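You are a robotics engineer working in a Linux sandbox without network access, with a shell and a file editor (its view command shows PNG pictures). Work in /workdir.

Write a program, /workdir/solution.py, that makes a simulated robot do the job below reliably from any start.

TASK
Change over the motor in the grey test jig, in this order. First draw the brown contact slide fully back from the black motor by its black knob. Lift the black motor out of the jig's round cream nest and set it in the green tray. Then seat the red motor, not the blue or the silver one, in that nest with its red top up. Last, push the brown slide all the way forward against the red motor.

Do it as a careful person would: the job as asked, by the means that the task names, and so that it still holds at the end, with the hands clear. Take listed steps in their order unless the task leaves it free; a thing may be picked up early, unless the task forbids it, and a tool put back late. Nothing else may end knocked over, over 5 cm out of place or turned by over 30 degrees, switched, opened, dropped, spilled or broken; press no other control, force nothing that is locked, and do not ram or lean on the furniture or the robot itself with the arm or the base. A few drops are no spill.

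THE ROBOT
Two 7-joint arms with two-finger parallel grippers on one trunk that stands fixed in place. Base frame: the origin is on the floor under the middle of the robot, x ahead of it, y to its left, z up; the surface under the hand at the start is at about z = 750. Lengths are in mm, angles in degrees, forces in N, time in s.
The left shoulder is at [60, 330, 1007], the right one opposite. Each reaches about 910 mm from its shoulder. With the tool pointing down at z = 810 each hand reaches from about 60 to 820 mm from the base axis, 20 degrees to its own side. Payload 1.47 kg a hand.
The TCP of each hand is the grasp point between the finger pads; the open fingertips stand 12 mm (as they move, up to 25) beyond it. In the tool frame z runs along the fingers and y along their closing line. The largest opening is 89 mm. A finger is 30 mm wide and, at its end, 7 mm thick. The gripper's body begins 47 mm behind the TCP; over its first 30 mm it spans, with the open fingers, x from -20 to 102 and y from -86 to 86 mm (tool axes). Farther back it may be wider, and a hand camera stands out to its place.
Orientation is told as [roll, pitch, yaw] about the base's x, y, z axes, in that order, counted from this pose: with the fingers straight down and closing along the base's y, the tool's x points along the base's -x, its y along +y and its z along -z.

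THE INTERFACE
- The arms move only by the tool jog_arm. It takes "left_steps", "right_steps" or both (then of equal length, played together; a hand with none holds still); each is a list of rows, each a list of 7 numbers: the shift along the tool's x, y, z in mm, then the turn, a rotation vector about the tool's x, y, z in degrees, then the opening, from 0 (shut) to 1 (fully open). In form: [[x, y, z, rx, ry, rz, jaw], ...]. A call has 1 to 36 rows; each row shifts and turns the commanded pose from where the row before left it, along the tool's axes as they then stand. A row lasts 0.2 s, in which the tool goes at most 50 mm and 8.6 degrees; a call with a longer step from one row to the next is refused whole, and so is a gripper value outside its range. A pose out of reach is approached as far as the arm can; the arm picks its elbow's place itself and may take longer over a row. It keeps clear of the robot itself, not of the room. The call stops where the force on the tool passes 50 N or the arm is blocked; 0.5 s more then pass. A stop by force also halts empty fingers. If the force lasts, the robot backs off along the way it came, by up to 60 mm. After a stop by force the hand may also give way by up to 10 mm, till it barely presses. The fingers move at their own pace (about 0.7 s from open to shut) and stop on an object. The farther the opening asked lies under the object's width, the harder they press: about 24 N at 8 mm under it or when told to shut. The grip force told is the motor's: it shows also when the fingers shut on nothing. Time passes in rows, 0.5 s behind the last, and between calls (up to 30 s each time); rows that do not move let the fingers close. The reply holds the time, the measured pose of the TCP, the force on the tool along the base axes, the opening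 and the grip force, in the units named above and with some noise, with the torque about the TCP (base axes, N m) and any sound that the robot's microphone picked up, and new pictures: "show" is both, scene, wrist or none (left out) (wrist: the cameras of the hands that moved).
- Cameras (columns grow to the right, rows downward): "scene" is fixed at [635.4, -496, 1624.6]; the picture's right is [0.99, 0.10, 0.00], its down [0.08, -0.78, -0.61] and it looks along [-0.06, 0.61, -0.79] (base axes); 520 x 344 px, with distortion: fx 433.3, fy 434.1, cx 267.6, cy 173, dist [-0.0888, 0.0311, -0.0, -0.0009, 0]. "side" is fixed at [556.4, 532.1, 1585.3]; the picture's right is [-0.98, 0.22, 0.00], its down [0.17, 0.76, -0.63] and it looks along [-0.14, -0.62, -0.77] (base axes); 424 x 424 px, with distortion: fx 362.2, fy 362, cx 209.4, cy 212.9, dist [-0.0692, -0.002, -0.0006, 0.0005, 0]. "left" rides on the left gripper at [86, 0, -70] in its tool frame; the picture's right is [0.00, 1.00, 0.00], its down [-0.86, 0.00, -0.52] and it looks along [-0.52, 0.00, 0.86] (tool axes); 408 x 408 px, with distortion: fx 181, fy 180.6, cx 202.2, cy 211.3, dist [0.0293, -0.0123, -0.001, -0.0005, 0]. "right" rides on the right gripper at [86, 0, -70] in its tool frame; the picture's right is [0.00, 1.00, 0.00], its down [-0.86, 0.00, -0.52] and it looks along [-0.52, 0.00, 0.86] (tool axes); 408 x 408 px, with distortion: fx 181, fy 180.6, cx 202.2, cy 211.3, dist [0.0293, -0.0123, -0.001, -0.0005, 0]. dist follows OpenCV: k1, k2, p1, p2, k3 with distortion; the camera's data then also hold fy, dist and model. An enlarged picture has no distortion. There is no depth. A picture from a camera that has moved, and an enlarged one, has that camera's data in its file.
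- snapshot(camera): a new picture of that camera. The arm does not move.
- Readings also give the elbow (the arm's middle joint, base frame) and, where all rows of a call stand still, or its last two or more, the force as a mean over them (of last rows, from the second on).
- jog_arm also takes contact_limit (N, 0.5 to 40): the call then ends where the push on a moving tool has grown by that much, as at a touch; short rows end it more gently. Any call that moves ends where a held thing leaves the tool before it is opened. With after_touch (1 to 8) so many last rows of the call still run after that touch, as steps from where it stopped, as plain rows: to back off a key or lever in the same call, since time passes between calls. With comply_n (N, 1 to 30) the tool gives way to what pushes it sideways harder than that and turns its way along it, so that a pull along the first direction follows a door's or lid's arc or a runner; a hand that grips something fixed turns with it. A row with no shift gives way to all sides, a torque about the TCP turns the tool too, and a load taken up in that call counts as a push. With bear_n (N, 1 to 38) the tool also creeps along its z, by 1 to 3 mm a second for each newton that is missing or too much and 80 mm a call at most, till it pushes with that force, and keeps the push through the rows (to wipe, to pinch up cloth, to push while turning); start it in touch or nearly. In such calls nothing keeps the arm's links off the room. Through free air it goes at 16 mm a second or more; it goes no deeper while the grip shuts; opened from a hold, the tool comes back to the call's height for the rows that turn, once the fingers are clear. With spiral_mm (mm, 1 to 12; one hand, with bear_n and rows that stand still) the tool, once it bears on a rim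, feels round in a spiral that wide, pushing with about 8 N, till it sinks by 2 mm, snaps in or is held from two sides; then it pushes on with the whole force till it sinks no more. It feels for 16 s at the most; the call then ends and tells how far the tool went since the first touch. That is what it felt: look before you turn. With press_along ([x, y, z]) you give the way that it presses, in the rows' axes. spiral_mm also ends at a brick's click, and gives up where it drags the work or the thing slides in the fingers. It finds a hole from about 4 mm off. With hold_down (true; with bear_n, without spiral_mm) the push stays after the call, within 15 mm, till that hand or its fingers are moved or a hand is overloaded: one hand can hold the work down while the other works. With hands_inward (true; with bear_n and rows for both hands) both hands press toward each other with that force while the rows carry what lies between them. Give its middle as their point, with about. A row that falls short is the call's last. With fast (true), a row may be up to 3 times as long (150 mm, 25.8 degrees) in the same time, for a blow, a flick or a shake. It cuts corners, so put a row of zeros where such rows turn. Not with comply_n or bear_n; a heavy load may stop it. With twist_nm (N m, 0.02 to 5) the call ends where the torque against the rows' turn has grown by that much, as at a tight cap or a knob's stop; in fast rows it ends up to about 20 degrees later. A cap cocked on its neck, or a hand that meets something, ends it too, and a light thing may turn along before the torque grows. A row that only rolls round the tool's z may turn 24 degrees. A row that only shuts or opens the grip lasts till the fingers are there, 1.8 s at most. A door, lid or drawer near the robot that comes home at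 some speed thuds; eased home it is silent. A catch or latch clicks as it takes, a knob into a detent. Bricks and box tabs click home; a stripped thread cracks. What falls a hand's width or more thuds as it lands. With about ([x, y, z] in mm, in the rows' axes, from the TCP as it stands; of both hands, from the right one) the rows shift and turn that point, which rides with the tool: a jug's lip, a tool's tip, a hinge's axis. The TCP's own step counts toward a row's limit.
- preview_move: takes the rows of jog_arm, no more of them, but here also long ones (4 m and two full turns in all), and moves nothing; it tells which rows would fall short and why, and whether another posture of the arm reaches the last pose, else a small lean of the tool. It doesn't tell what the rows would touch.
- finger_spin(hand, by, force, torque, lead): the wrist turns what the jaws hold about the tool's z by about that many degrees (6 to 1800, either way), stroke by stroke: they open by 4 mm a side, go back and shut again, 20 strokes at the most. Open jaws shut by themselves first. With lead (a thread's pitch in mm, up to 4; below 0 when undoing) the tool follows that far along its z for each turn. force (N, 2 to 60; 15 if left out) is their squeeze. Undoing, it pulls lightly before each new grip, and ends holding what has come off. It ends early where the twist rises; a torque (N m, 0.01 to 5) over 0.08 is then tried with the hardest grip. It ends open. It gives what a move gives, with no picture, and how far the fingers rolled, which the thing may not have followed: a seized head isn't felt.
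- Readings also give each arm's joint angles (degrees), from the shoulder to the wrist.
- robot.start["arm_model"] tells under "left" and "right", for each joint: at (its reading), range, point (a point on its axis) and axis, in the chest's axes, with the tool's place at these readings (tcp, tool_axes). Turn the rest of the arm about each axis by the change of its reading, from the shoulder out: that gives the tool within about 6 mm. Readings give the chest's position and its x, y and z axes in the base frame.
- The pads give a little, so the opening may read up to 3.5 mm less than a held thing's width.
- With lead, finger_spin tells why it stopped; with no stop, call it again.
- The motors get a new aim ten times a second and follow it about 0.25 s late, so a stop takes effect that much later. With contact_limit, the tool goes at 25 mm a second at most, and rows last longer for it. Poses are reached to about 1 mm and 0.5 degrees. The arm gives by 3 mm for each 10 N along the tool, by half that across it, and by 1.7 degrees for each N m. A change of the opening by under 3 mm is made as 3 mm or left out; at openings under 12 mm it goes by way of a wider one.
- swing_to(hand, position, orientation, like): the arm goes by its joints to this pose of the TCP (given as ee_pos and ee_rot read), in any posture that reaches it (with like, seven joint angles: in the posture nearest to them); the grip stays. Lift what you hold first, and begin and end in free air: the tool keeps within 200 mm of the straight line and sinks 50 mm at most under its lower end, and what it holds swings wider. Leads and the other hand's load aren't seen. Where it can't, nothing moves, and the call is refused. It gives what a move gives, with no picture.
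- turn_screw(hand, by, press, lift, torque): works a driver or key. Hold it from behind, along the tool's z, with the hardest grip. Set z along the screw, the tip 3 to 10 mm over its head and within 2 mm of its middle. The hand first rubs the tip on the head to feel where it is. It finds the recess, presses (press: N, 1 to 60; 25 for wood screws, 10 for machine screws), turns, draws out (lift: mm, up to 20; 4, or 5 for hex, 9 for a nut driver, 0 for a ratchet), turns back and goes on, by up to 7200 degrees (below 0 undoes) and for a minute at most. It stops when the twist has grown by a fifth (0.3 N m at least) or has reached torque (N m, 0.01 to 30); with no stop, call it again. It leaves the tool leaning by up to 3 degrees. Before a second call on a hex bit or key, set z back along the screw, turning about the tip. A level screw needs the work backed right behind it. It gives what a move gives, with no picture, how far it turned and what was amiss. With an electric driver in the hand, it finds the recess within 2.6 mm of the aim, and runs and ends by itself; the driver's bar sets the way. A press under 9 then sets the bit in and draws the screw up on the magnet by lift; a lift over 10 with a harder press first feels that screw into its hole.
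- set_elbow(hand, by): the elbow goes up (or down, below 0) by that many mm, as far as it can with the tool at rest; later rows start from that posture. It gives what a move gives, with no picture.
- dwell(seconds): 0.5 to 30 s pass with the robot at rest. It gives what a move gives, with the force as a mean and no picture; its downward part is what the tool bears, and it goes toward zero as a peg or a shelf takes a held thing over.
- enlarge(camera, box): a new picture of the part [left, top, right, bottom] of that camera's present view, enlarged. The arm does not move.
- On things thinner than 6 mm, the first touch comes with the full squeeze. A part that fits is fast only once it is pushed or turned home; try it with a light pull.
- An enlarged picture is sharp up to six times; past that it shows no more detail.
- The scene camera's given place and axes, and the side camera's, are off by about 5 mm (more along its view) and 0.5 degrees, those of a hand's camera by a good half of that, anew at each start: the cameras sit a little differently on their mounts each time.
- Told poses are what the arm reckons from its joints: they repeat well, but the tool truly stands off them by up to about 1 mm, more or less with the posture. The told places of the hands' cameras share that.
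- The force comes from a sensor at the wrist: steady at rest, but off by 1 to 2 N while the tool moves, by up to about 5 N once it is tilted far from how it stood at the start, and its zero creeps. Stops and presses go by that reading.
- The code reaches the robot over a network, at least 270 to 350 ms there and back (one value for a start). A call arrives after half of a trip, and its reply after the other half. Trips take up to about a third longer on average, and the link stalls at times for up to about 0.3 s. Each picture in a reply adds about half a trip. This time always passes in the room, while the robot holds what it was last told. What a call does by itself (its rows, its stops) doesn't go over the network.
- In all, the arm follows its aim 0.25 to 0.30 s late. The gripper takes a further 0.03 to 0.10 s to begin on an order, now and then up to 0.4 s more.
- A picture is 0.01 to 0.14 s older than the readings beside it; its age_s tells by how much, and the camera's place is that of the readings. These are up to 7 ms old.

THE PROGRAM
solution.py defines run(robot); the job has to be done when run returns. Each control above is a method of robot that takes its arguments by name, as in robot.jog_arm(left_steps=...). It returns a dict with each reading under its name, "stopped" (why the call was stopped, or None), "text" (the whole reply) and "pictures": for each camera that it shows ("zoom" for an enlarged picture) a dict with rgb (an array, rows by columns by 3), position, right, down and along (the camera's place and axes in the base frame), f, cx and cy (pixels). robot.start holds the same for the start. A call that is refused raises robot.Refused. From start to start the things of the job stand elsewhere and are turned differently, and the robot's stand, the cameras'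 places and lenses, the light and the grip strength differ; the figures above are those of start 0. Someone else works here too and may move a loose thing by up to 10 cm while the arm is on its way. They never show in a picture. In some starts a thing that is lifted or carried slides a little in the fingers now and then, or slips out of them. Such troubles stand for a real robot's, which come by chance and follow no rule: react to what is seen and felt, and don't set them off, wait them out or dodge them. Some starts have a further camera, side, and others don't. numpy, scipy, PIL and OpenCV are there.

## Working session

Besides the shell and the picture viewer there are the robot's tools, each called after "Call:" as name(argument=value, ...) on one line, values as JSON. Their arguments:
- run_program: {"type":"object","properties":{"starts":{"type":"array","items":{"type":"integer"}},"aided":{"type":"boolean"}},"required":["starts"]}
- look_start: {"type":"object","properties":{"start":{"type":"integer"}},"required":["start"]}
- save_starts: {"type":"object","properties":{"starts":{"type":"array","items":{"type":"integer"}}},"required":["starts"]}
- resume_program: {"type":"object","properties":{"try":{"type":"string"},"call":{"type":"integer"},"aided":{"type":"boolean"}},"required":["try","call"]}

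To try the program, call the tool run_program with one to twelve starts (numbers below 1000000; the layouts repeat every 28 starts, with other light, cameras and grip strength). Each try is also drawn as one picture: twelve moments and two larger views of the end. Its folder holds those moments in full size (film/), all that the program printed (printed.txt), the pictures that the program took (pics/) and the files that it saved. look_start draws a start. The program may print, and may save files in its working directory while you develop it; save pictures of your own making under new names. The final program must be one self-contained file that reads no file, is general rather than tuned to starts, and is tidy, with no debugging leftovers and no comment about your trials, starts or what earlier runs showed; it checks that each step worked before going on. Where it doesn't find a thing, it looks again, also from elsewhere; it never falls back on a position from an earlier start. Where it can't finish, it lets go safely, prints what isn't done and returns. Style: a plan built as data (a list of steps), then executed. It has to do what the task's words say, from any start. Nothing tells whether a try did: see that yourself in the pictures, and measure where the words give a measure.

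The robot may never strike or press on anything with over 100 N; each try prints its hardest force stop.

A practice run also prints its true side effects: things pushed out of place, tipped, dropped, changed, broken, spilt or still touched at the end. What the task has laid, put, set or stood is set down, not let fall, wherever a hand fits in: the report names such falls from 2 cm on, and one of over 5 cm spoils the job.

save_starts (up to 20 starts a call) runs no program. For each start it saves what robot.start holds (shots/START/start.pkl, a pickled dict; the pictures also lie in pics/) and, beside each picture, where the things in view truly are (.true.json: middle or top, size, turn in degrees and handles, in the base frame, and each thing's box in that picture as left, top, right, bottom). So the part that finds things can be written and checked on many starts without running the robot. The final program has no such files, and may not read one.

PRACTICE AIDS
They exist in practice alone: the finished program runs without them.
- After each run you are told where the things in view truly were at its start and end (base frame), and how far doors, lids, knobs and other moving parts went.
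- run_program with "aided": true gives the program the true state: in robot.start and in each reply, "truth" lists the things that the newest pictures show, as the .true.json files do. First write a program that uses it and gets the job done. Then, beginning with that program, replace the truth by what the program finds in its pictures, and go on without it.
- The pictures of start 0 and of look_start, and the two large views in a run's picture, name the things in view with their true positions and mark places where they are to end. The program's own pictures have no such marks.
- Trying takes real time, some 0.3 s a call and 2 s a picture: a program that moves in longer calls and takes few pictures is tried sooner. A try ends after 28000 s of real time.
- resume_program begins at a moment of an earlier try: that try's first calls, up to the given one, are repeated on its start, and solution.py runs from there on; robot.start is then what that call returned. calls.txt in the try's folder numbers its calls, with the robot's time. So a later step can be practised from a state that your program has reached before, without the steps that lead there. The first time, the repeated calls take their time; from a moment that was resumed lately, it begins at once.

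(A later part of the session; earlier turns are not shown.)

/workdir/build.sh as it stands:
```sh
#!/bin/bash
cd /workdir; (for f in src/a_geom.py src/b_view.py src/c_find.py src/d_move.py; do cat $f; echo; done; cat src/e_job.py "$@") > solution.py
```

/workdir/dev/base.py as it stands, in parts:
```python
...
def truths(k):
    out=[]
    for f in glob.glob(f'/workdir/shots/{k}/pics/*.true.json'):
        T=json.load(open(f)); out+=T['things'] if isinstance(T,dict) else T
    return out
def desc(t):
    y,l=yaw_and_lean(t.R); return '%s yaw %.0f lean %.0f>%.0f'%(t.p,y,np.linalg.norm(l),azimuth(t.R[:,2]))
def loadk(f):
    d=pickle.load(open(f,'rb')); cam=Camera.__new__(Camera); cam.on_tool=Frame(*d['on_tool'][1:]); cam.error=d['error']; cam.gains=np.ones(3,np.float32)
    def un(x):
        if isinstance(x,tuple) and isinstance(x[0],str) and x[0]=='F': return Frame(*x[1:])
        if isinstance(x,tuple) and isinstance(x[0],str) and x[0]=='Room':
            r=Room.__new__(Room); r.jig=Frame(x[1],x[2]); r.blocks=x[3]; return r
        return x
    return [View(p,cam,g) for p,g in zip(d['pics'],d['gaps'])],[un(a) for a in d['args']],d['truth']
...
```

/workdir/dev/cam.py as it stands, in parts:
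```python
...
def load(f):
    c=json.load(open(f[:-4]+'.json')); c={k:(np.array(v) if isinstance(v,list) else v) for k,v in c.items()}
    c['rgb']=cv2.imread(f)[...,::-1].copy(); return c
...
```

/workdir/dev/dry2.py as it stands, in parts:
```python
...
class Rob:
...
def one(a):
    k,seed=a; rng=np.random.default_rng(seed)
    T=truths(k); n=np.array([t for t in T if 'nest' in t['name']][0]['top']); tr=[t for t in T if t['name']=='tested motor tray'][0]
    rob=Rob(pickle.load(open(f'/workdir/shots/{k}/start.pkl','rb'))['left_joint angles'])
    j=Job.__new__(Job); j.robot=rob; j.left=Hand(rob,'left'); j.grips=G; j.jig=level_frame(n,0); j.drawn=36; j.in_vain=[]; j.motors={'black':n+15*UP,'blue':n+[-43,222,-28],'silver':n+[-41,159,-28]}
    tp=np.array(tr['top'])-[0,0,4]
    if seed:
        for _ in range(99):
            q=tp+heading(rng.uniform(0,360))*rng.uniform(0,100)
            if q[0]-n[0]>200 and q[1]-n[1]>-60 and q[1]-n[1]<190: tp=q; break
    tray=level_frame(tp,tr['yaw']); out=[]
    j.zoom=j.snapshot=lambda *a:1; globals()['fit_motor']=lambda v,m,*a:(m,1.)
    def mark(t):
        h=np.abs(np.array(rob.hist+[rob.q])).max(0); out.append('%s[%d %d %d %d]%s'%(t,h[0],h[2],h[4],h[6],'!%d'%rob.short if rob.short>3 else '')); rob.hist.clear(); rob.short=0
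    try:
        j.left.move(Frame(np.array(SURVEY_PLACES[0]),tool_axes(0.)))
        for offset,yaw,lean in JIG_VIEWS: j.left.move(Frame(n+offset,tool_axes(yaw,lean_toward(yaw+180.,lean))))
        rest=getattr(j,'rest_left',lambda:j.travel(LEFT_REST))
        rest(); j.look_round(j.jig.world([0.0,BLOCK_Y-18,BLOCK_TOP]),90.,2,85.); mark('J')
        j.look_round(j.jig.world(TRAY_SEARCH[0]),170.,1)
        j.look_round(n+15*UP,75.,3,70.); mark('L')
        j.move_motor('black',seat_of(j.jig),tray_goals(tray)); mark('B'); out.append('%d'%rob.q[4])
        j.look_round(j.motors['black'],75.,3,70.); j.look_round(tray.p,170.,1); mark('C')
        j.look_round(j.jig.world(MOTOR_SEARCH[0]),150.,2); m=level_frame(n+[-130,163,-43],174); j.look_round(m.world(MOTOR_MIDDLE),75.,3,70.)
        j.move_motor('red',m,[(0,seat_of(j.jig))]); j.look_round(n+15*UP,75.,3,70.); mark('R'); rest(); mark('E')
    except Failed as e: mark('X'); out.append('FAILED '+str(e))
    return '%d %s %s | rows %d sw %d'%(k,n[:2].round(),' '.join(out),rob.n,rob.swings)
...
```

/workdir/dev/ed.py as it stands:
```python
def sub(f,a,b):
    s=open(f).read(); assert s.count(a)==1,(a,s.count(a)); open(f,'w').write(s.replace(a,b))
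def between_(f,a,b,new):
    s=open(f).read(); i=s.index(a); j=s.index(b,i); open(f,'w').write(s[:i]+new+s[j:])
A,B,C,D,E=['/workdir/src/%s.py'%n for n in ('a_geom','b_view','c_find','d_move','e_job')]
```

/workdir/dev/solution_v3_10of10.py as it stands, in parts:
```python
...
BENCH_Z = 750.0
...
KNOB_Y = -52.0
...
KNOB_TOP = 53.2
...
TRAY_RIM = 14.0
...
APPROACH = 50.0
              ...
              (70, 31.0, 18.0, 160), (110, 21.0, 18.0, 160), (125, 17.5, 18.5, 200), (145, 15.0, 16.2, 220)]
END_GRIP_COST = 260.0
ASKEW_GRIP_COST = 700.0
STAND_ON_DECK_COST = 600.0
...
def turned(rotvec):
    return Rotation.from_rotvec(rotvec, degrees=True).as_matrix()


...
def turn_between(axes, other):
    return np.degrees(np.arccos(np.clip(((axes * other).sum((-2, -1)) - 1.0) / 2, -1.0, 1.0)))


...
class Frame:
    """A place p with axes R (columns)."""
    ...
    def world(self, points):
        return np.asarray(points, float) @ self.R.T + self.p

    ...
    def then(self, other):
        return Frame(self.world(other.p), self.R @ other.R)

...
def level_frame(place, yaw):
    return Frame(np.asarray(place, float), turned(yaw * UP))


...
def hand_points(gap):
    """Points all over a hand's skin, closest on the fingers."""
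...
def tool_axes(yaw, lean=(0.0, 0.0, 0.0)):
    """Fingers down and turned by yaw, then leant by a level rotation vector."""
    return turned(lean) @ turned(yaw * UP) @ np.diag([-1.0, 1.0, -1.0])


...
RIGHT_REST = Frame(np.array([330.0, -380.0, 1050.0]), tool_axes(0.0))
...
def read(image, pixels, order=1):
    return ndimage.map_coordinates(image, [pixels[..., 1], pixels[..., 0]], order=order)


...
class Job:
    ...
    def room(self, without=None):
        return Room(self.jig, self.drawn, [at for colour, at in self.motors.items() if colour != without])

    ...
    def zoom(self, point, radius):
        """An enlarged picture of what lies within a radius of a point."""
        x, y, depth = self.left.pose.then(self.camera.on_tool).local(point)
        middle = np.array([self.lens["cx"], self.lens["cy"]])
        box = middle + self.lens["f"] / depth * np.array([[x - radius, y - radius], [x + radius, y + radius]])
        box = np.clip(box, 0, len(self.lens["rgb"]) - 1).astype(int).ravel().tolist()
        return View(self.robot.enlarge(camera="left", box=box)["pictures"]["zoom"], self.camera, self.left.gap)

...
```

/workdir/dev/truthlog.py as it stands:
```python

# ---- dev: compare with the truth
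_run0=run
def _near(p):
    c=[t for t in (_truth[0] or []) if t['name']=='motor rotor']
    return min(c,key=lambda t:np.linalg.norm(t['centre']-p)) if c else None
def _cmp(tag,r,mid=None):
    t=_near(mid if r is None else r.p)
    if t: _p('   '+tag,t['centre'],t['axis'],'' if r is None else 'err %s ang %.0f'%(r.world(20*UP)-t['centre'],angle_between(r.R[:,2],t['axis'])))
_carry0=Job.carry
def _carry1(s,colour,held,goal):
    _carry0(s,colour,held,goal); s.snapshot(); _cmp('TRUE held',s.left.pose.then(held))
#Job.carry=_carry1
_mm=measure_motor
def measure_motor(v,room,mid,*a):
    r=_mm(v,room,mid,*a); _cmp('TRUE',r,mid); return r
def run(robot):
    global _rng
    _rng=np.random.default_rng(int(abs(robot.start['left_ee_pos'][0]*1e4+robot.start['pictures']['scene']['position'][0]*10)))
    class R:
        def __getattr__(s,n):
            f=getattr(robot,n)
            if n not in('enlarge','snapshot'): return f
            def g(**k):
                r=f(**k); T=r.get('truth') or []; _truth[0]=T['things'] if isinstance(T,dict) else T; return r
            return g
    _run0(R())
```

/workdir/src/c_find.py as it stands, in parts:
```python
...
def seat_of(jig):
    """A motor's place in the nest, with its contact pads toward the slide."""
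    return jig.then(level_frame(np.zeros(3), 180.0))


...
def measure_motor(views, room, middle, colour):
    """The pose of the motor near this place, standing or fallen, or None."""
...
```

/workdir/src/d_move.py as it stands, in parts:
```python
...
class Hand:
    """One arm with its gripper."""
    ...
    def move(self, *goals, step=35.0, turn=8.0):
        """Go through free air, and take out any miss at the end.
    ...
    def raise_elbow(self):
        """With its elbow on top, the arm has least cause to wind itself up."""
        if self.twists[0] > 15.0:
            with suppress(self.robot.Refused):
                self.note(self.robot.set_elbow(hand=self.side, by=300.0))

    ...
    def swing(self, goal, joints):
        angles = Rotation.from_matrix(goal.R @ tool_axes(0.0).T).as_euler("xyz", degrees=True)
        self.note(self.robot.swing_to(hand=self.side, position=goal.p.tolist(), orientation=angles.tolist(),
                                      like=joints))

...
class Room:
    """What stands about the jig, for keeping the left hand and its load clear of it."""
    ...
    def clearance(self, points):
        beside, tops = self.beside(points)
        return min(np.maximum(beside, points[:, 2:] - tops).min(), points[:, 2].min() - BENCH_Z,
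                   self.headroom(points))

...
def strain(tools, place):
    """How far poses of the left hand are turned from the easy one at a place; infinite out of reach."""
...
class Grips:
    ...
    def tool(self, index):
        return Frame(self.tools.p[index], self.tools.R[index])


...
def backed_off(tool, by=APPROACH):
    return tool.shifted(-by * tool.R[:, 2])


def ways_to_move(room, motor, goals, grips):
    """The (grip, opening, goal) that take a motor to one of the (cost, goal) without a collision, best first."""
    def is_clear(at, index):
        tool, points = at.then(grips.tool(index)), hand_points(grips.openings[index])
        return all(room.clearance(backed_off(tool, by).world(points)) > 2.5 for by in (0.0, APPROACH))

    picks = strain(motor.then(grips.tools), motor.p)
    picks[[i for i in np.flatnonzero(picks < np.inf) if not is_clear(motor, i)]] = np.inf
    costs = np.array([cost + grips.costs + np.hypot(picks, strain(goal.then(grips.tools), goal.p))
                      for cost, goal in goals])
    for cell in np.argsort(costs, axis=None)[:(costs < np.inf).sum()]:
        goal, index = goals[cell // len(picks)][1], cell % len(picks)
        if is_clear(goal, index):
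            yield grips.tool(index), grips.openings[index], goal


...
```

```bash
cd /workdir && cat > /tmp/e3.py <<'EOF'
exec(open('dev/ed.py').read())
between_(A,'SIDE_GRIPS = [','END_GRIP_COST','''SIDE_GRIPS = [(0, 35.0, 0.0, 0), (0, 35.0, 7.0, 40), (20, 36.5, 4.0, 60), (20, 36.5, -3.0, 100),
              (40, 37.0, 7.0, 50), (40, 37.0, -3.0, 130), (35, 34.0, 14.7, 200), (35, 38.0, 15.2, 300),
              (55, 31.5, 17.0, 200), (55, 36.0, 17.5, 300), (70, 31.0, 18.0, 160), (90, 26.0, 14.0, 120),
              (110, 21.0, 18.0, 160), (125, 17.5, 18.5, 200), (145, 15.0, 16.2, 220)]
''')
EOF
python /tmp/e3.py; export OMP_NUM_THREADS=1; python dev/p19.py -; KS="1 4 7 9 10 17 20" python dev/dry2.py 0; cat dev/h2.py
```

```text
- [((0, False, 'lay'), 29), ((0, False, 'stand'), 18), ((0, True, 'stand'), 13), ((1, False, 'lay'), 35), ((1, False, 'none'), 1), ((1, False, 'stand'), 10), ((1, True, 'stand'), 14)] t 1.2104476988315582
   1 False 565.0 [107.2  55.9 -29.7] 112
1 [565. -30.] J[79 47 64 148] L[61 25 19 84] B[34 23 23 84] 18 C[40 19 51 77] R[45 42 26 91] E[24 11 7 84] | rows 797 sw 0
4 [615. -30.] J[66 35 71 154] L[47 21 33 73] B[28 21 33 81] 25 C[33 26 55 85] R[58 38 42 94] E[24 8 10 81] | rows 817 sw 0
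7 [565.  20.] J[106 80 94 168] L[54 23 12 85] B[39 13 6 85] 0 C[15 6 42 54] R[44 13 6 90] E[17 13 6 85] | rows 738 sw 0
9 [565. -30.] J[65 30 68 150] L[61 26 19 84] B[87 49 40 84] -26 C[38 20 45 85] R[44 24 18 90] E[24 10 7 84] | rows 814 sw 0
10 [515. -80.] J[73 35 33 150] L[68 26 17 84] B[37 20 23 84] 22 C[45 27 55 85] R[60 20 13 90] E[30 11 7 84] | rows 814 sw 0
17 [515.  20.] J[53 17 83 152] L[63 30 13 89] B[89 62 51 89] -40 C[27 12 35 70] R[46 13 4 89] E[26 7 2 88] | rows 728 sw 0
20 [615. -30.] J[65 34 71 154] L[47 22 34 73] B[44 22 34 80] 21 C[38 15 38 72] R[34 29 37 92] E[24 8 11 81] | rows 769 sw 0

# ---- practice harness: lets go of the motor on purpose, to exercise the recovery
_left={'black':2,'red':2}; _rng=None
_carry=Job.carry
def _bad_carry(s,colour,held,goal):
    final=np.linalg.norm((goal.p-s.jig.world(SPARE_SPOT))[:2])>50
    now=s.left.pose.then(held)
    if not(final and _left[colour]>0 and now.R[2,2]>.9): return _carry(s,colour,held,goal)
    _left[colour]-=1; room=s.room(colour); pts=np.vstack([hand_points(2*MOTOR_R),held.world(MOTOR_POINTS)])
    mode=_rng.choice(['tilt','edge','edge','edge','edge','any'])
    for i in range(3000):
        end=s.jig.local(s.tray.p) if colour=='black' else np.array([-130,163,0.])
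        f=_rng.uniform(0,1); p=end*f+_rng.normal(0,15,3)
        if mode=='edge': p[0 if colour=='black' else 1]=_rng.uniform(86,96); p[1 if colour=='black' else 0]=_rng.uniform(-15,50)*(1 if colour=='black' else -2)
        p=s.jig.world(p); p[2]=760
        m=level_frame(p,azimuth(now.R[:,0])+_rng.uniform(-100,100)*(1 if mode=='tilt' else .3))
        if mode=='tilt': m=m.turned_about(p,lean_toward(_rng.uniform(0,360),_rng.uniform(55,75)))
        t=room.raised(m.then(held.inverse()),pts,10)
        if strain(t,t.p)<120 and t.then(held).p[2]-room.level(p,20)<45 and room.headroom(t.world(pts))>10 and s.left.can_reach(t): break
    else: return _carry(s,colour,held,goal)
    _carry(s,colour,held,t.then(held)); _p('PRACTICE DROP',mode,colour,s.jig.local(s.left.pose.then(held).p))
    s.left.grip(70.); s.left.move(s.left.pose.shifted(40*UP)); s.left.grip(SQUEEZE)
    raise Failed('practice drop '+mode)
Job.carry=_bad_carry
for st in PLAN: st.tries+=3
```

```bash
cd /workdir && sed -i 's/_rng.uniform(86,96)/_rng.choice([_rng.uniform(80,88),_rng.uniform(96,108)])/; s/room.level(p,20)<45/room.level(p,30)<45/' dev/h2.py && ./build.sh dev/trace.py dev/truthlog.py dev/h2.py
```

```text
(no output)
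```

Call:
run_program(starts=[7063,310,311,312,313], aided=true)

```text
start 7063: the program ran to its end; ended at 498 s after 231 calls; force stops 0; side effects: none; picture: runs/028_start7063/film.png
truly, at the start (base frame, mm): run test jig contact slide middle [565.0, -30.0, 815.0], slid to 36.0 (shut 0.0, open 36.0); nutless brushless motor middle [546.0, 20.0, 802.0], turned -90.0 degrees; tested motor tray top [835.0, 175.0, 754.0], turned 0.0 degrees; nutless brushless motor middle [416.0, 185.0, 758.0], turned -96.0 degrees; run test jig nest top [565.0, 20.0, 797.0], turned -90.0 degrees; motor rotor middle [435.0, 183.0, 774.0], turned to 0.0 degrees (shut 0.0, open 360.0); motor rotor middle [524.0, 179.0, 774.0], turned to 0.0 degrees (shut 0.0, open 360.0); motor rotor middle [522.0, 242.0, 774.0], turned to 0.0 degrees (shut 0.0, open 360.0); untested motor tray middle [460.0, 212.0, 757.0], turned -90.0 degrees; run test jig throttle dial middle [460.0, -140.0, 798.0], turned to 0.0 degrees (shut 0.0, open 150.0); nutless brushless motor middle [505.0, 177.0, 758.0], turned -85.0 degrees; nutless brushless motor middle [503.0, 242.0, 758.0], turned -91.0 degrees; motor rotor middle [565.0, 20.0, 817.0], turned to 0.0 degrees (shut 0.0, open 360.0); motor tray pack middle [508.0, 450.0, 715.0], turned -90.0 degrees; spare test lead middle [767.0, -210.0, 1117.0], turned -90.0 degrees; spare test lead middle [767.0, -240.0, 1107.0], turned -90.0 degrees
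truly, at the end (base frame, mm): run test jig contact slide middle [565.0, -30.0, 815.0], slid to 36.0 (shut 0.0, open 36.0); nutless brushless motor middle [832.0, 158.0, 759.0], turned -2.0 degrees; tested motor tray top [834.0, 175.0, 754.0], turned 0.0 degrees; nutless brushless motor middle [547.0, 20.0, 802.0], turned -92.0 degrees; run test jig nest top [565.0, 20.0, 797.0], turned -90.0 degrees; untested motor tray middle [460.0, 212.0, 757.0], turned -90.0 degrees; motor rotor middle [522.0, 242.0, 774.0], turned to -0.0 degrees (shut 0.0, open 360.0); motor rotor middle [524.0, 179.0, 774.0], turned to -0.0 degrees (shut 0.0, open 360.0); nutless brushless motor middle [503.0, 242.0, 758.0], turned -91.0 degrees; nutless brushless motor middle [505.0, 177.0, 758.0], turned -85.0 degrees; clip lead middle [382.0, -347.0, 729.0]; clip lead middle [371.0, -332.0, 726.0]; motor rotor middle [566.0, 20.0, 817.0], turned to 0.6 degrees (shut 0.0, open 360.0); motor tray pack middle [508.0, 450.0, 715.0], turned -90.0 degrees; clip lead middle [362.0, -320.0, 725.0]; run test jig throttle dial middle [460.0, -140.0, 798.0], turned to 0.0 degrees (shut 0.0, open 150.0)
truly, parts that move: run test jig contact slide slides from 0 (shut) to 36 (open) mm: 36 at the start, -0 to 36 on the way, 36 at the end; motor rotor turns from 0 (shut) to 360 (open) degrees: 0 at the start, 0 to 0 on the way, -0 at the end; motor rotor turns from 0 (shut) to 360 (open) degrees: 0 at the start, 0 to 0 on the way, -0 at the end; motor rotor turns from 0 (shut) to 360 (open) degrees: 0 at the start, 0 to 0 on the way, -0 at the end; run test jig throttle dial turns from 0 (shut) to 150 (open) degrees: 0 at the start, 0 to 0 on the way, 0 at the end; motor rotor turns from 0 (shut)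 to 360 (open) degrees: 0 at the start, 0 to 0 on the way, 0 at the end; motor rotor turns from 0 (shut) to 360 (open) degrees: 0 at the start, 0 to 0 on the way, -0 at the end; motor rotor turns from 0 (shut) to 360 (open) degrees: 0.2 at the start, 0.2 to 0.2 on the way, 0.2 at the end
Done: find the jig
Done: draw the slide back
  practice drop any
  practice drop edge
Done: set the black motor in the green tray
  practice drop tilt
  practice drop any
Done: seat the red motor in the nest
Done: push the slide forward
Done: take the hands clear

start 310: the program ran to its end; ended at 460 s after 206 calls; force stops 0; side effects: none; picture: runs/028_start310/film.png
truly, at the start (base frame, mm): run test jig contact slide middle [565.0, -80.0, 815.0], slid to 36.0 (shut 0.0, open 36.0); nutless brushless motor middle [546.0, -30.0, 802.0], turned -90.0 degrees; tested motor tray top [792.0, -50.0, 754.0], turned 77.0 degrees; nutless brushless motor middle [416.0, 135.0, 758.0], turned -96.0 degrees; run test jig nest top [565.0, -30.0, 797.0], turned -90.0 degrees; motor rotor middle [435.0, 133.0, 774.0], turned to 0.0 degrees (shut 0.0, open 360.0); motor rotor middle [522.0, 192.0, 774.0], turned to 0.0 degrees (shut 0.0, open 360.0); motor rotor middle [524.0, 129.0, 774.0], turned to 0.0 degrees (shut 0.0, open 360.0); untested motor tray middle [460.0, 162.0, 757.0], turned -90.0 degrees; nutless brushless motor middle [503.0, 192.0, 758.0], turned -91.0 degrees; nutless brushless motor middle [505.0, 127.0, 758.0], turned -85.0 degrees; run test jig throttle dial middle [460.0, -190.0, 798.0], turned to 0.0 degrees (shut 0.0, open 150.0); motor rotor middle [565.0, -30.0, 817.0], turned to 0.0 degrees (shut 0.0, open 360.0); motor tray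 pack middle [508.0, 400.0, 715.0], turned -90.0 degrees; spare test lead middle [767.0, -260.0, 1117.0], turned -90.0 degrees; spare test lead middle [767.0, -290.0, 1107.0], turned -90.0 degrees
truly, at the end (base frame, mm): run test jig contact slide middle [565.0, -80.0, 815.0], slid to 36.0 (shut 0.0, open 36.0); nutless brushless motor middle [786.0, -66.0, 759.0], turned -11.0 degrees; tested motor tray top [792.0, -50.0, 754.0], turned 77.0 degrees; nutless brushless motor middle [547.0, -30.0, 802.0], turned -92.0 degrees; run test jig nest top [565.0, -30.0, 797.0], turned -90.0 degrees; motor rotor middle [522.0, 192.0, 774.0], turned to 0.0 degrees (shut 0.0, open 360.0); untested motor tray middle [460.0, 162.0, 757.0], turned -90.0 degrees; nutless brushless motor middle [503.0, 192.0, 758.0], turned -91.0 degrees; motor rotor middle [524.0, 129.0, 774.0], turned to 0.0 degrees (shut 0.0, open 360.0); nutless brushless motor middle [505.0, 127.0, 758.0], turned -85.0 degrees; motor tray pack middle [508.0, 400.0, 715.0], turned -90.0 degrees; clip lead middle [382.0, -397.0, 729.0]; clip lead middle [371.0, -382.0, 726.0]; clip lead middle [362.0, -370.0, 725.0]; run test jig throttle dial middle [460.0, -190.0, 798.0], turned to 0.0 degrees (shut 0.0, open 150.0); motor rotor middle [566.0, -31.0, 817.0], turned to 4.7 degrees (shut 0.0, open 360.0)
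truly, parts that move: run test jig contact slide slides from 0 (shut) to 36 (open) mm: 36 at the start, -0 to 36 on the way, 36 at the end; motor rotor turns from 0 (shut) to 360 (open) degrees: 0 at the start, 0 to 0 on the way, 0 at the end; motor rotor turns from 0 (shut) to 360 (open) degrees: 0 at the start, 0 to 0 on the way, 0 at the end; motor rotor turns from 0 (shut) to 360 (open) degrees: 0 at the start, 0 to 0 on the way, 0 at the end; run test jig throttle dial turns from 0 (shut) to 150 (open) degrees: 0 at the start, 0 to 0 on the way, 0 at the end; motor rotor turns from 0 (shut) to 360 (open) degrees: 0 at the start, 0 to 0 on the way, 0 at the end; motor rotor turns from 0 (shut) to 360 (open) degrees: 0.3 at the start, 0.3 to 0.3 on the way, 0.3 at the end; motor rotor turns from 0 (shut) to 360 (open) degrees: 0.3 at the start, 0.3 to 0.3 on the way, 0.3 at the end
Done: find the jig
Done: draw the slide back
  practice drop tilt
Done: set the black motor in the green tray
  practice drop any
  practice drop any
Done: seat the red motor in the nest
Done: push the slide forward
Done: take the hands clear

start 311: the program ran to its end; ended at 538 s after 239 calls; force stops 0; side effects: none; picture: runs/028_start311/film.png
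truly, at the start (base frame, mm): run test jig contact slide middle [565.0, -80.0, 815.0], slid to 36.0 (shut 0.0, open 36.0); nutless brushless motor middle [546.0, -30.0, 802.0], turned -90.0 degrees; tested motor tray top [807.0, 90.0, 754.0], turned 174.0 degrees; nutless brushless motor middle [416.0, 135.0, 758.0], turned -96.0 degrees; run test jig nest top [565.0, -30.0, 797.0], turned -90.0 degrees; spare test lead middle [767.0, -350.0, 1087.0], turned -90.0 degrees; spare test lead middle [767.0, -320.0, 1097.0], turned -90.0 degrees; spare test lead middle [767.0, -290.0, 1107.0], turned -90.0 degrees; spare test lead middle [767.0, -260.0, 1117.0], turned -90.0 degrees; spare test lead middle [767.0, -380.0, 1117.0], turned -90.0 degrees; spare test lead middle [767.0, -410.0, 1107.0], turned -90.0 degrees; spare test lead middle [767.0, -440.0, 1097.0], turned -90.0 degrees; spare test lead middle [767.0, -470.0, 1087.0], turned -90.0 degrees; run test jig throttle dial middle [460.0, -190.0, 798.0], turned to 0.0 degrees (shut 0.0, open 150.0); spare test lead middle [767.0, -500.0, 1117.0], turned -90.0 degrees; motor rotor middle [435.0, 133.0, 774.0], turned to 0.0 degrees (shut 0.0, open 360.0)
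truly, at the end (base frame, mm): run test jig contact slide middle [565.0, -80.0, 815.0], slid to 36.0 (shut 0.0, open 36.0); nutless brushless motor middle [817.0, 78.0, 759.0], turned 38.0 degrees; tested motor tray top [807.0, 90.0, 754.0], turned 174.0 degrees; nutless brushless motor middle [545.0, -30.0, 802.0], turned -91.0 degrees; run test jig nest top [565.0, -30.0, 797.0], turned -90.0 degrees; motor rotor middle [520.0, 191.0, 774.0], turned to 0.0 degrees (shut 0.0, open 360.0); untested motor tray middle [459.0, 160.0, 757.0], turned -89.0 degrees; nutless brushless motor middle [501.0, 190.0, 758.0], turned -89.0 degrees; motor rotor middle [524.0, 132.0, 774.0], turned to 0.1 degrees (shut 0.0, open 360.0); nutless brushless motor middle [506.0, 125.0, 758.0], turned -69.0 degrees; motor tray pack middle [508.0, 400.0, 715.0], turned -90.0 degrees; clip lead middle [382.0, -397.0, 729.0]; clip lead middle [371.0, -382.0, 726.0]; clip lead middle [362.0, -370.0, 725.0]; run test jig throttle dial middle [460.0, -190.0, 798.0], turned to 0.0 degrees (shut 0.0, open 150.0); motor rotor middle [564.0, -30.0, 817.0], turned to 0.4 degrees (shut 0.0, open 360.0)
truly, parts that move: run test jig contact slide slides from 0 (shut) to 36 (open) mm: 36 at the start, -0 to 36 on the way, 36 at the end; run test jig throttle dial turns from 0 (shut) to 150 (open) degrees: 0 at the start, 0 to 0 on the way, 0 at the end; motor rotor turns from 0 (shut) to 360 (open) degrees: 0 at the start, 0 to 0 on the way, 0 at the end; motor rotor turns from 0 (shut) to 360 (open) degrees: 0 at the start, 0 to 0 on the way, 0 at the end; motor rotor turns from 0 (shut) to 360 (open) degrees: 0 at the start, 0 to 0 on the way, 0 at the end; motor rotor turns from 0 (shut) to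 360 (open) degrees: 0 at the start, 0 to 0 on the way, 0 at the end; motor rotor turns from 0 (shut) to 360 (open) degrees: 0 at the start, -0.4 to 0 on the way, -0.4 at the end; motor rotor turns from 0 (shut) to 360 (open) degrees: -0.3 at the start, -0.3 to -0.3 on the way, -0.3 at the end
Done: find the jig
Done: draw the slide back
  practice drop edge
Done: set the black motor in the green tray
  practice drop any
  practice drop edge
  the red motor does not sit in the nest
Done: seat the red motor in the nest
Done: push the slide forward
Done: take the hands clear

start 312: the program ran to its end; ended at 385 s after 176 calls; force stops 0; side effects: none; picture: runs/028_start312/film.png
truly, at the start (base frame, mm): run test jig contact slide middle [615.0, -80.0, 815.0], slid to 36.0 (shut 0.0, open 36.0); nutless brushless motor middle [596.0, -30.0, 802.0], turned -90.0 degrees; tested motor tray top [885.0, 92.0, 754.0], turned -39.0 degrees; nutless brushless motor middle [466.0, 135.0, 758.0], turned -96.0 degrees; run test jig nest top [615.0, -30.0, 797.0], turned -90.0 degrees; motor rotor middle [485.0, 133.0, 774.0], turned to 0.0 degrees (shut 0.0, open 360.0); run test jig throttle dial middle [510.0, -190.0, 798.0], turned to 0.0 degrees (shut 0.0, open 150.0); untested motor tray middle [510.0, 162.0, 757.0], turned -90.0 degrees; motor rotor middle [574.0, 129.0, 774.0], turned to 0.0 degrees (shut 0.0, open 360.0); motor rotor middle [572.0, 192.0, 774.0], turned to 0.0 degrees (shut 0.0, open 360.0); nutless brushless motor middle [555.0, 127.0, 758.0], turned -85.0 degrees; nutless brushless motor middle [553.0, 192.0, 758.0], turned -91.0 degrees; motor rotor middle [615.0, -30.0, 817.0], turned to 0.0 degrees (shut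 0.0, open 360.0); motor tray pack middle [558.0, 400.0, 715.0], turned -90.0 degrees; clip lead middle [412.0, -370.0, 725.0]; spare test lead middle [817.0, -260.0, 1117.0], turned -90.0 degrees
truly, at the end (base frame, mm): run test jig contact slide middle [615.0, -80.0, 815.0], slid to 36.0 (shut 0.0, open 36.0); nutless brushless motor middle [868.0, 89.0, 759.0], turned -70.0 degrees; tested motor tray top [885.0, 92.0, 754.0], turned -39.0 degrees; nutless brushless motor middle [599.0, -26.0, 802.0], turned -106.0 degrees; run test jig nest top [615.0, -30.0, 797.0], turned -90.0 degrees; untested motor tray middle [510.0, 161.0, 757.0], turned -90.0 degrees; motor rotor middle [572.0, 190.0, 774.0], turned to -0.0 degrees (shut 0.0, open 360.0); nutless brushless motor middle [553.0, 191.0, 758.0], turned -91.0 degrees; motor rotor middle [573.0, 127.0, 774.0], turned to -0.0 degrees (shut 0.0, open 360.0); nutless brushless motor middle [554.0, 126.0, 758.0], turned -85.0 degrees; motor tray pack middle [558.0, 400.0, 715.0], turned -90.0 degrees; clip lead middle [412.0, -370.0, 725.0]; clip lead middle [421.0, -382.0, 726.0]; clip lead middle [432.0, -397.0, 729.0]; run test jig throttle dial middle [510.0, -190.0, 798.0], turned to 0.0 degrees (shut 0.0, open 150.0); motor rotor middle [617.0, -31.0, 817.0], turned to 10.4 degrees (shut 0.0, open 360.0)
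truly, parts that move: run test jig contact slide slides from 0 (shut) to 36 (open) mm: 36 at the start, -0 to 36 on the way, 36 at the end; motor rotor turns from 0 (shut) to 360 (open) degrees: 0 at the start, 0 to 0 on the way, 0 at the end; run test jig throttle dial turns from 0 (shut) to 150 (open) degrees: 0 at the start, 0 to 0 on the way, 0 at the end; motor rotor turns from 0 (shut) to 360 (open) degrees: 0 at the start, 0 to 0 on the way, -0 at the end; motor rotor turns from 0 (shut) to 360 (open) degrees: 0 at the start, 0 to 0 on the way, -0 at the end; motor rotor turns from 0 (shut) to 360 (open) degrees: 0 at the start, 0 to 0 on the way, 0 at the end; motor rotor turns from 0 (shut) to 360 (open) degrees: 0.1 at the start, 0.1 to 0.1 on the way, 0.1 at the end; motor rotor turns from 0 (shut) to 360 (open) degrees: 0.1 at the start, 0.1 to 0.1 on the way, 0.1 at the end
Done: find the jig
Done: draw the slide back
  practice drop edge
Done: set the black motor in the green tray
  practice drop any
  practice drop any
Done: seat the red motor in the nest
Done: push the slide forward
Done: take the hands clear

start 313: the program ran to its end; ended at 494 s after 223 calls; force stops 0; side effects: none; picture: runs/028_start313/film.png
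truly, at the start (base frame, mm): run test jig contact slide middle [515.0, -80.0, 815.0], slid to 36.0 (shut 0.0, open 36.0); nutless brushless motor middle [496.0, -30.0, 802.0], turned -90.0 degrees; tested motor tray top [808.0, 78.0, 754.0], turned -37.0 degrees; nutless brushless motor middle [366.0, 135.0, 758.0], turned -96.0 degrees; run test jig nest top [515.0, -30.0, 797.0], turned -90.0 degrees; run test jig throttle dial middle [410.0, -190.0, 798.0], turned to 0.0 degrees (shut 0.0, open 150.0); motor rotor middle [472.0, 192.0, 774.0], turned to 0.0 degrees (shut 0.0, open 360.0); motor rotor middle [385.0, 133.0, 774.0], turned to 0.0 degrees (shut 0.0, open 360.0); motor rotor middle [474.0, 129.0, 774.0], turned to 0.0 degrees (shut 0.0, open 360.0); spare test lead middle [717.0, -260.0, 1117.0], turned -90.0 degrees; spare test lead middle [717.0, -290.0, 1107.0], turned -90.0 degrees; nutless brushless motor middle [453.0, 192.0, 758.0], turned -91.0 degrees; spare test lead middle [717.0, -320.0, 1097.0], turned -90.0 degrees; untested motor tray middle [410.0, 162.0, 757.0], turned -90.0 degrees; nutless brushless motor middle [455.0, 127.0, 758.0], turned -85.0 degrees; spare test lead middle [717.0, -350.0, 1087.0], turned -90.0 degrees
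truly, at the end (base frame, mm): run test jig contact slide middle [515.0, -80.0, 815.0], slid to 36.0 (shut 0.0, open 36.0); nutless brushless motor middle [809.0, 105.0, 759.0], turned -152.0 degrees; tested motor tray top [808.0, 78.0, 754.0], turned -37.0 degrees; nutless brushless motor middle [496.0, -25.0, 802.0], turned -107.0 degrees; run test jig nest top [515.0, -30.0, 797.0], turned -90.0 degrees; motor rotor middle [476.0, 192.0, 774.0], turned to 0.0 degrees (shut 0.0, open 360.0); nutless brushless motor middle [457.0, 193.0, 758.0], turned -94.0 degrees; untested motor tray middle [413.0, 165.0, 757.0], turned -93.0 degrees; motor rotor middle [474.0, 124.0, 774.0], turned to -1.8 degrees (shut 0.0, open 360.0); nutless brushless motor middle [456.0, 131.0, 758.0], turned -109.0 degrees; motor tray pack middle [458.0, 400.0, 715.0], turned -90.0 degrees; clip lead middle [332.0, -397.0, 729.0]; clip lead middle [321.0, -382.0, 726.0]; run test jig throttle dial middle [410.0, -190.0, 798.0], turned to 0.0 degrees (shut 0.0, open 150.0); clip lead middle [312.0, -370.0, 725.0]; motor rotor middle [514.0, -31.0, 817.0], turned to 24.7 degrees (shut 0.0, open 360.0)
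truly, parts that move: run test jig contact slide slides from 0 (shut) to 36 (open) mm: 36 at the start, -0 to 36 on the way, 36 at the end; run test jig throttle dial turns from 0 (shut) to 150 (open) degrees: 0 at the start, 0 to 0 on the way, 0 at the end; motor rotor turns from 0 (shut) to 360 (open) degrees: 0 at the start, 0 to 0 on the way, 0 at the end; motor rotor turns from 0 (shut) to 360 (open) degrees: 0 at the start, 0 to 0 on the way, 0 at the end; motor rotor turns from 0 (shut) to 360 (open) degrees: 0 at the start, 0 to 0 on the way, 0 at the end; motor rotor turns from 0 (shut) to 360 (open) degrees: 0 at the start, 0 to 0 on the way, 0 at the end; motor rotor turns from 0 (shut) to 360 (open) degrees: -0.1 at the start, -0.1 to -0.1 on the way, -0.1 at the end; motor rotor turns from 0 (shut) to 360 (open) degrees: -0.1 at the start, -0.1 to -0.1 on the way, -0.1 at the end
Done: find the jig
Done: draw the slide back
  practice drop edge
Done: set the black motor in the green tray
  practice drop edge
  practice drop tilt
  the left hand did not get where it was sent
Done: seat the red motor in the nest
Done: push the slide forward
Done: take the hands clear
```

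```bash
cd /workdir && python dev/tr.py 028_start311 028_start313 | cut -c1-230 | awk '/==/{p=0;print} /DROP.*red/{p=1} p'; python - <<'EOF'
import glob,cv2,numpy as np,json
ims=[]
for d in ('311','313'):
    row=[]
    for f in sorted(glob.glob('/workdir/runs/028_start%s/pics/*zoom.png'%d)):
        p=json.load(open(f[:-4]+'.json')); im=cv2.imread(f); c=np.array([(im.shape[1]/2-p['cx'])/p['f'],(im.shape[0]/2-p['cy'])/p['f'],1])@np.array([p['right'],p['down'],p['along']]); o=np.array(p['position']); a=o+c*(770-o[2])/c[2]
        if a[0]<560 and a[1]>55:
            im=cv2.resize(im,(190,190),interpolation=cv2.INTER_AREA); cv2.putText(im,d+':'+f.split('/')[-1][:3],(3,14),0,0.45,(0,255,255),1); row.append(im)
    row=row[:16]; ims+=row+[row[0]*0]*(16-len(row))
cv2.imwrite('/workdir/dev/m.png',np.vstack([np.hstack(ims[i:i+8]) for i in range(0,32,8)]))
EOF
```

```text
== 028_start311
  PRACTICE DROP any red [-44 78 -1] gap 19
k16 M  <[524 45 785] z>170/1 x>-166>
  way(0 refused)  (<[0 0 35] z>0/180 x>142> 49 <[564 -30 797] z>0/0 x>180>) feel 0.66 gap 33
  PRACTICE DROP edge red [-90 102 -1] gap 19
k17 M  <[470 71 765] z>86/46 x>-172>
  way(0 refused)  (<[4 -0 36] z>180/160 x>-180> 49 <[564 -30 797] z>0/0 x>180>) feel 4.33 gap 36 feel 12.59 feel 12.35
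k18 M  <[565 -32 798] z>112/8 x>-178>
k19 M  <[565 -32 799] z>111/8 x>-178>
  way(0 refused)  (<[0 0 35] z>0/180 x>142> 49 <[564 -30 797] z>0/0 x>180>) feel 0.84 gap 34 feel 11.33
k20 M  <[566 -32 796] z>148/5 x>179>
== 028_start313
  PRACTICE DROP edge red [15 81 -1] gap 20
k16 M  <[534 50 784] z>166/0 x>171>
  way(0 refused)  (<[0 0 35] z>0/180 x>150> 49 <[514 -29 796] z>0/0 x>-179>) feel 0.33 gap 34
  PRACTICE DROP tilt red [-57 91 20] gap 19
k17 M  None TRUE [474, 124, 774] [0, 0, 1]
k19 M  <[424 113 771] z>179/90 x>89>
  way(0 refused)  (<[-4 -16 36] z>75/125 x>-105> 49 <[514 -29 796] z>0/0 x>-179>) feel 0.42 gap 36 feel 11.00
k20 M  <[515 -31 796] z>135/3 x>164>
```

View /workdir/dev/m.png

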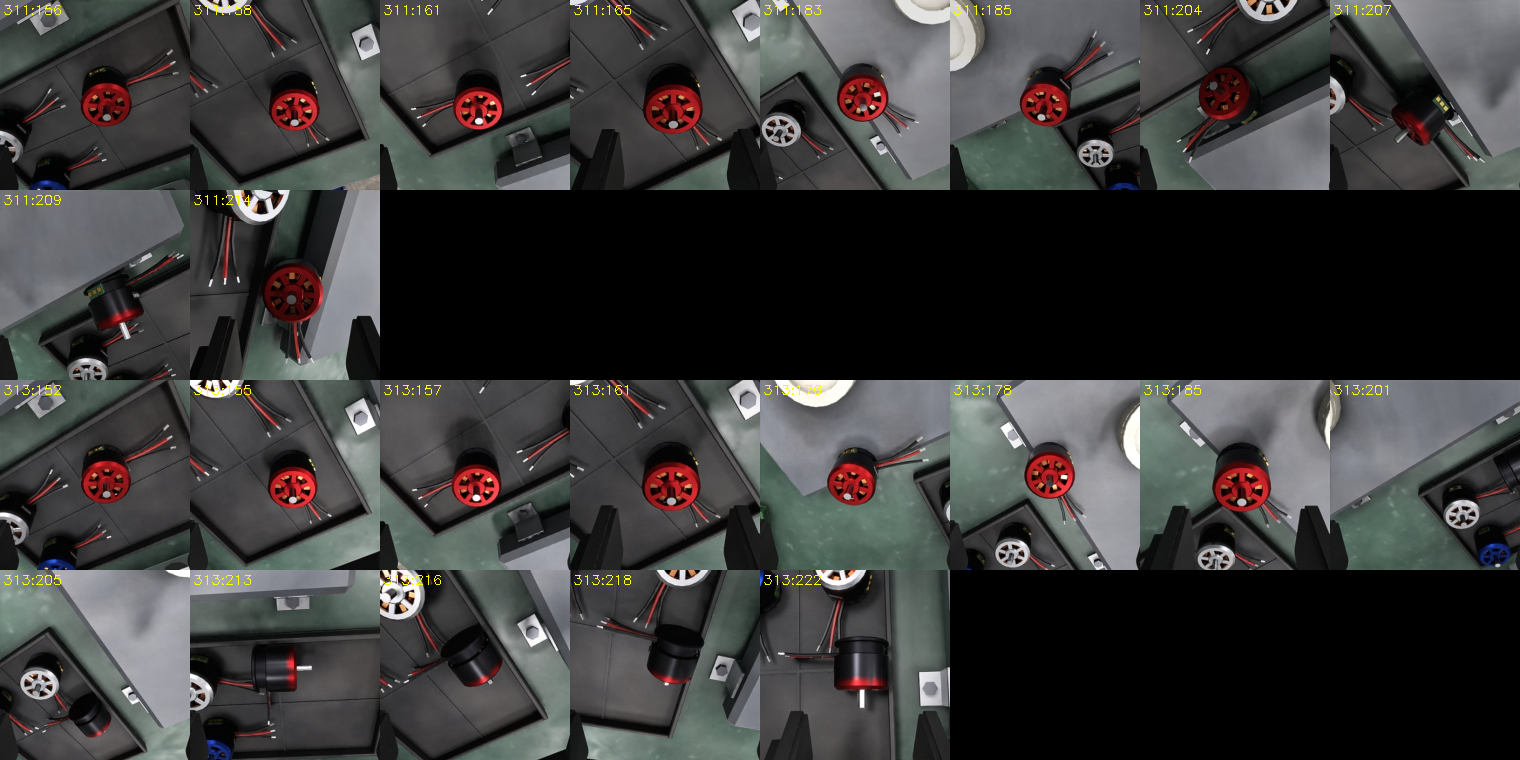

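```bash
cd /workdir && python - <<'EOF'
exec(open('/workdir/dev/base.py').read())
for f in sorted(glob.glob('runs/028_start311/k1[5-9]*')+glob.glob('runs/028_start313/k1[6-9]*')):
    T=pickle.load(open(f,'rb'))['truth']; print(f[14:21],[(t['centre'],t['yaw']) for t in T if t['name'].startswith('nutless') and 100<t['centre'][1]<150 and t['centre'][0]<600])
M,J=pickle.load(open('runs/028_start313/jogs.pkl','rb'))
for i,(side,p0,R0,j0,rows,p1,R1,j1,st) in enumerate(J):
    f=Frame(p0,R0)
    for r in rows: f=f.then(Frame(np.array(r[:3]),turned(r[3:6])))
    e=np.linalg.norm(f.p-p1); a=turn_between(f.R,R1)
    if not st and (e>3.5 or a>2): print(i,side,len(rows),desc(Frame(p0,R0)),'->',desc(f),'| %.0f %.0f'%(e,a),j0,j1)
EOF
grep -n -B3 -A3 "raised" runs/028_start313/trace.txt | cut -c1-200 | tail -12
```

```text
311/k15 [([416.0, 135.0, 758.0], -96.0), ([505.0, 127.0, 758.0], -85.0)]
311/k16 [([505.0, 127.0, 758.0], -85.0)]
311/k17 [([505.0, 127.0, 758.0], -85.0)]
311/k18 [([506.0, 125.0, 758.0], -69.0)]
311/k19 [([506.0, 125.0, 758.0], -69.0)]
313/k16 [([455.0, 127.0, 758.0], -85.0)]
313/k17 [([421.0, 132.0, 770.0], -92.0), ([455.0, 130.0, 758.0], -106.0)]
313/k18 [([421.0, 132.0, 770.0], -92.0), ([455.0, 130.0, 758.0], -106.0)]
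313/k19 [([421.0, 132.0, 770.0], -92.0), ([455.0, 130.0, 758.0], -106.0)]
10 right 23 [514.8 -82.6 853.8] yaw -15 lean 0>0 -> [ 515.8 -125.4  853.7] yaw -14 lean 0>0 | 7 1 [81.5, 30.1, -58.7, 113.5, 31.8, 54.4, -158.5] [81.1, 27.2, -61.0, 117.6, 30.6, 52.5, -162.7]
12 right 5 [ 514.7 -118.7  853.7] yaw -14 lean 0>103 -> [ 514.7 -118.7  903.7] yaw -14 lean 0>103 | 6 0 [81.0, 27.1, -60.8, 117.6, 30.4, 52.5, -162.6] [85.9, 21.9, -67.2, 115.3, 23.7, 58.2, -158.6]
102 left 7 [485.9  67.5 875.9] yaw 64 lean 57>-169 -> [527.3  75.4 902.8] yaw 64 lean 57>-169 | 12 0 [6.2, 58.2, 23.1, 57.5, 13.6, 114.4, -88.1] [11.7, 76.2, 25.0, 19.9, 12.0, 132.7, -82.5]
103 left 3 [517.2  73.3 896. ] yaw 64 lean 57>-169 -> [527.3  75.4 902.8] yaw 64 lean 57>-169 | 11 0 [11.7, 76.2, 25.0, 19.9, 12.0, 132.7, -82.5] [11.6, 76.2, 25.0, 19.8, 12.0, 132.9, -82.5]
133 right 6 [516.7 -82.9 853.7] yaw -14 lean 1>-116 -> [515.3 -73.4 853.7] yaw -14 lean 0>-95 | 10 1 [154.5, -32.1, -119.4, 112.5, -34.3, 56.1, -113.7] [154.6, -32.2, -119.3, 112.4, -34.4, 56.2, -112.9]
135 right 5 [516.7 -82.9 853.7] yaw -15 lean 1>-116 -> [516.7 -82.9 903.7] yaw -15 lean 1>-116 | 9 1 [154.3, -32.3, -119.1, 112.5, -34.6, 56.2, -112.8] [150.6, -29.3, -112.8, 109.5, -30.4, 61.5, -115.1]
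```

```bash
cd /workdir && cat > /tmp/e4.py <<'EOF'
exec(open('dev/ed.py').read())
between_(D,'    def is_clear(at, index):','    costs = np.array([cost + grips.costs','''    def hand_at(at, index, back=0.0):
        return backed_off(at.then(grips.tool(index)), back).world(hand_points(grips.openings[index]))

    def is_clear(at, index):
        return all(room.clearance(hand_at(at, index, back)) > 2.5 for back in (0.0, APPROACH))

    picks = strain(motor.then(grips.tools), motor.p)
    for index in np.flatnonzero(picks < np.inf):
        depth = max(BENCH_Z + TRAY_RIM - hand_at(motor, index)[:, 2].min(), 0.0)
        picks[index] += LOW_GRIP_COST * depth if is_clear(motor, index) else np.inf
''')
sub(A,'''END_GRIP_COST = 260.0
''','''LOW_GRIP_COST = 25.0   # for each millimetre that the fingers reach down among tray rims and leads
END_GRIP_COST = 260.0
''')
EOF
python /tmp/e4.py; cat > dev/p33.py <<'EOF'
_n=__name__; __name__='x'; exec(open('/workdir/dev/dry2.py').read().replace('_n','_m')); 
n=np.array([565,-30,797.]); jig=level_frame(n,0); room=Room(jig,36,[n+[-43,222,-28],n+[-41,159,-28]])
V,a,T=loadk(glob.glob('runs/028_start311/k17*')[0]); m=measure_motor(V,*a)
for w in islice(ways_to_move(room,m,[(0,seat_of(jig))],G),3): t=m.then(w[0]); print(w[0].p,desc(t),t.world(hand_points(w[1]))[:,2].min().round(1))
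L=M['right']; AT=np.array(L['at']); PT=np.array(L['point']); AX=np.array(L['axis']); RNG=np.array(L['range'])
for el in (0,1):
  out=[]
  for k in range(36):
    T=truths(k); n=np.array([t for t in T if 'nest' in t['name']][0]['top'])
    rob=Rob(pickle.load(open(f'/workdir/shots/{k}/start.pkl','rb'))['right_joint angles']); h=Hand(rob,'left'); h.move(RIGHT_REST)
    K=lambda b:Frame(n+[0,KNOB_Y-b,KNOB_TOP+4],tool_axes(-15.))
    for a,b in((0,36),(36,0)):
        h.move(backed_off(K(a),120))
        if el: h.raise_elbow()
        h.move(K(a),K(b),backed_off(K(b),120),RIGHT_REST)
    out.append(np.abs(rob.hist).max(0)[[0,2,4,6]])
  print(el); print(np.sort(np.array(out).astype(int),0).T[:,::3],np.max(out,0))
EOF
OMP_NUM_THREADS=1 python dev/p33.py
```

```text
Traceback (most recent call last):
  File "/workdir/dev/p33.py", line 1, in <module>
    _n=__name__; __name__='x'; exec(open('/workdir/dev/dry2.py').read().replace('_n','_m'));
                               ~~~~^^^^^^^^^^^^^^^^^^^^^^^^^^^^^^^^^^^^^^^^^^^^^^^^^^^^^^^^
  File "<string>", line 1, in <module>
NameError: name '__mame__' is not defined. Did you mean: '__name__'?
```

```bash
cd /workdir && sed -i "1s/.replace('_n','_m')//" dev/p33.py && OMP_NUM_THREADS=1 python dev/p33.py
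```

```text
[ 3.5  6.1 37. ] [470.4  93.5 795.9] yaw 77 lean 11>-45 766.9
[ 4.3  5.6 37. ] [469.6  93.8 795.7] yaw 71 lean 16>-37 764.5
[ 4.3  5.6 37. ] [469.6  93.8 795.7] yaw 251 lean 16>-37 764.5Traceback (most recent call last):
  File "/workdir/dev/p33.py", line 15, in <module>
    h.move(K(a),K(b),backed_off(K(b),120),RIGHT_REST)
    ~~~~~~^^^^^^^^^^^^^^^^^^^^^^^^^^^^^^^^^^^^^^^^^^^
  File "d_move", line 50, in move
x.FellShort: the left hand did not get where it was sent
```

```bash
cd /workdir && sed -i 's/^        h.move(K(a)/        with suppress(Failed): h.move(K(a)/; s/^        h.move(backed_off(K(a),120))/        with suppress(Failed): h.move(backed_off(K(a),120))/' dev/p33.py && OMP_NUM_THREADS=1 python dev/p33.py | tail -10; python - <<'EOF'
import pickle,glob,numpy as np
for d in sorted(glob.glob('/workdir/runs/02[048]*/jogs.pkl')):
    M,J=pickle.load(open(d,'rb')); q=np.array([j[7] for j in J if j[0]=='right']); print(d.split('/')[-2],np.abs(q).max(0).round())
EOF
```

```text
0
[[ 54  76 108 154 156 175 175 175 175 175 175 175]
 [ 31  55  83 118 120 175 175 175 175 175 175 175]
 [ 24  31  35  36  36  36  36  36  37  38  39  40]
 [145 157 159 161 166 175 175 175 175 175 175 175]] [175.  175.   45.3 175. ]
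1
[[ 52  69  92  94  99 100 101 102 103 175 175 175]
 [ 30  52  64  69  76  79  83  83  86 175 175 175]
 [ 22  28  33  34  34  34  34  34  34  34  34  35]
 [162 163 168 172 173 173 173 173 175 175 175 175]] [175.  175.   39.7 175. ]
020_start353 [ 51.  50.  30. 137.  22.  89. 165.]
020_start429 [160.  64. 124. 135.  37. 100. 148.]
024_start345 [160.  64. 124. 135.  37. 100. 167.]
024_start346 [145.  64. 117. 135.  36. 101. 165.]
024_start350 [ 69.  58.  46. 136.  31.  95. 156.]
024_start353 [ 51.  50.  30. 137.  22.  89. 165.]
028_start310 [159.  64. 123. 135.  38. 101. 148.]
028_start311 [160.  65. 124. 135.  39. 101. 148.]
028_start312 [166.  62. 126. 135.  40.  99. 149.]
028_start313 [155.  66. 119. 135.  37. 102. 163.]
028_start7063 [ 58.  53.  35. 136.  26.  92. 160.]
```

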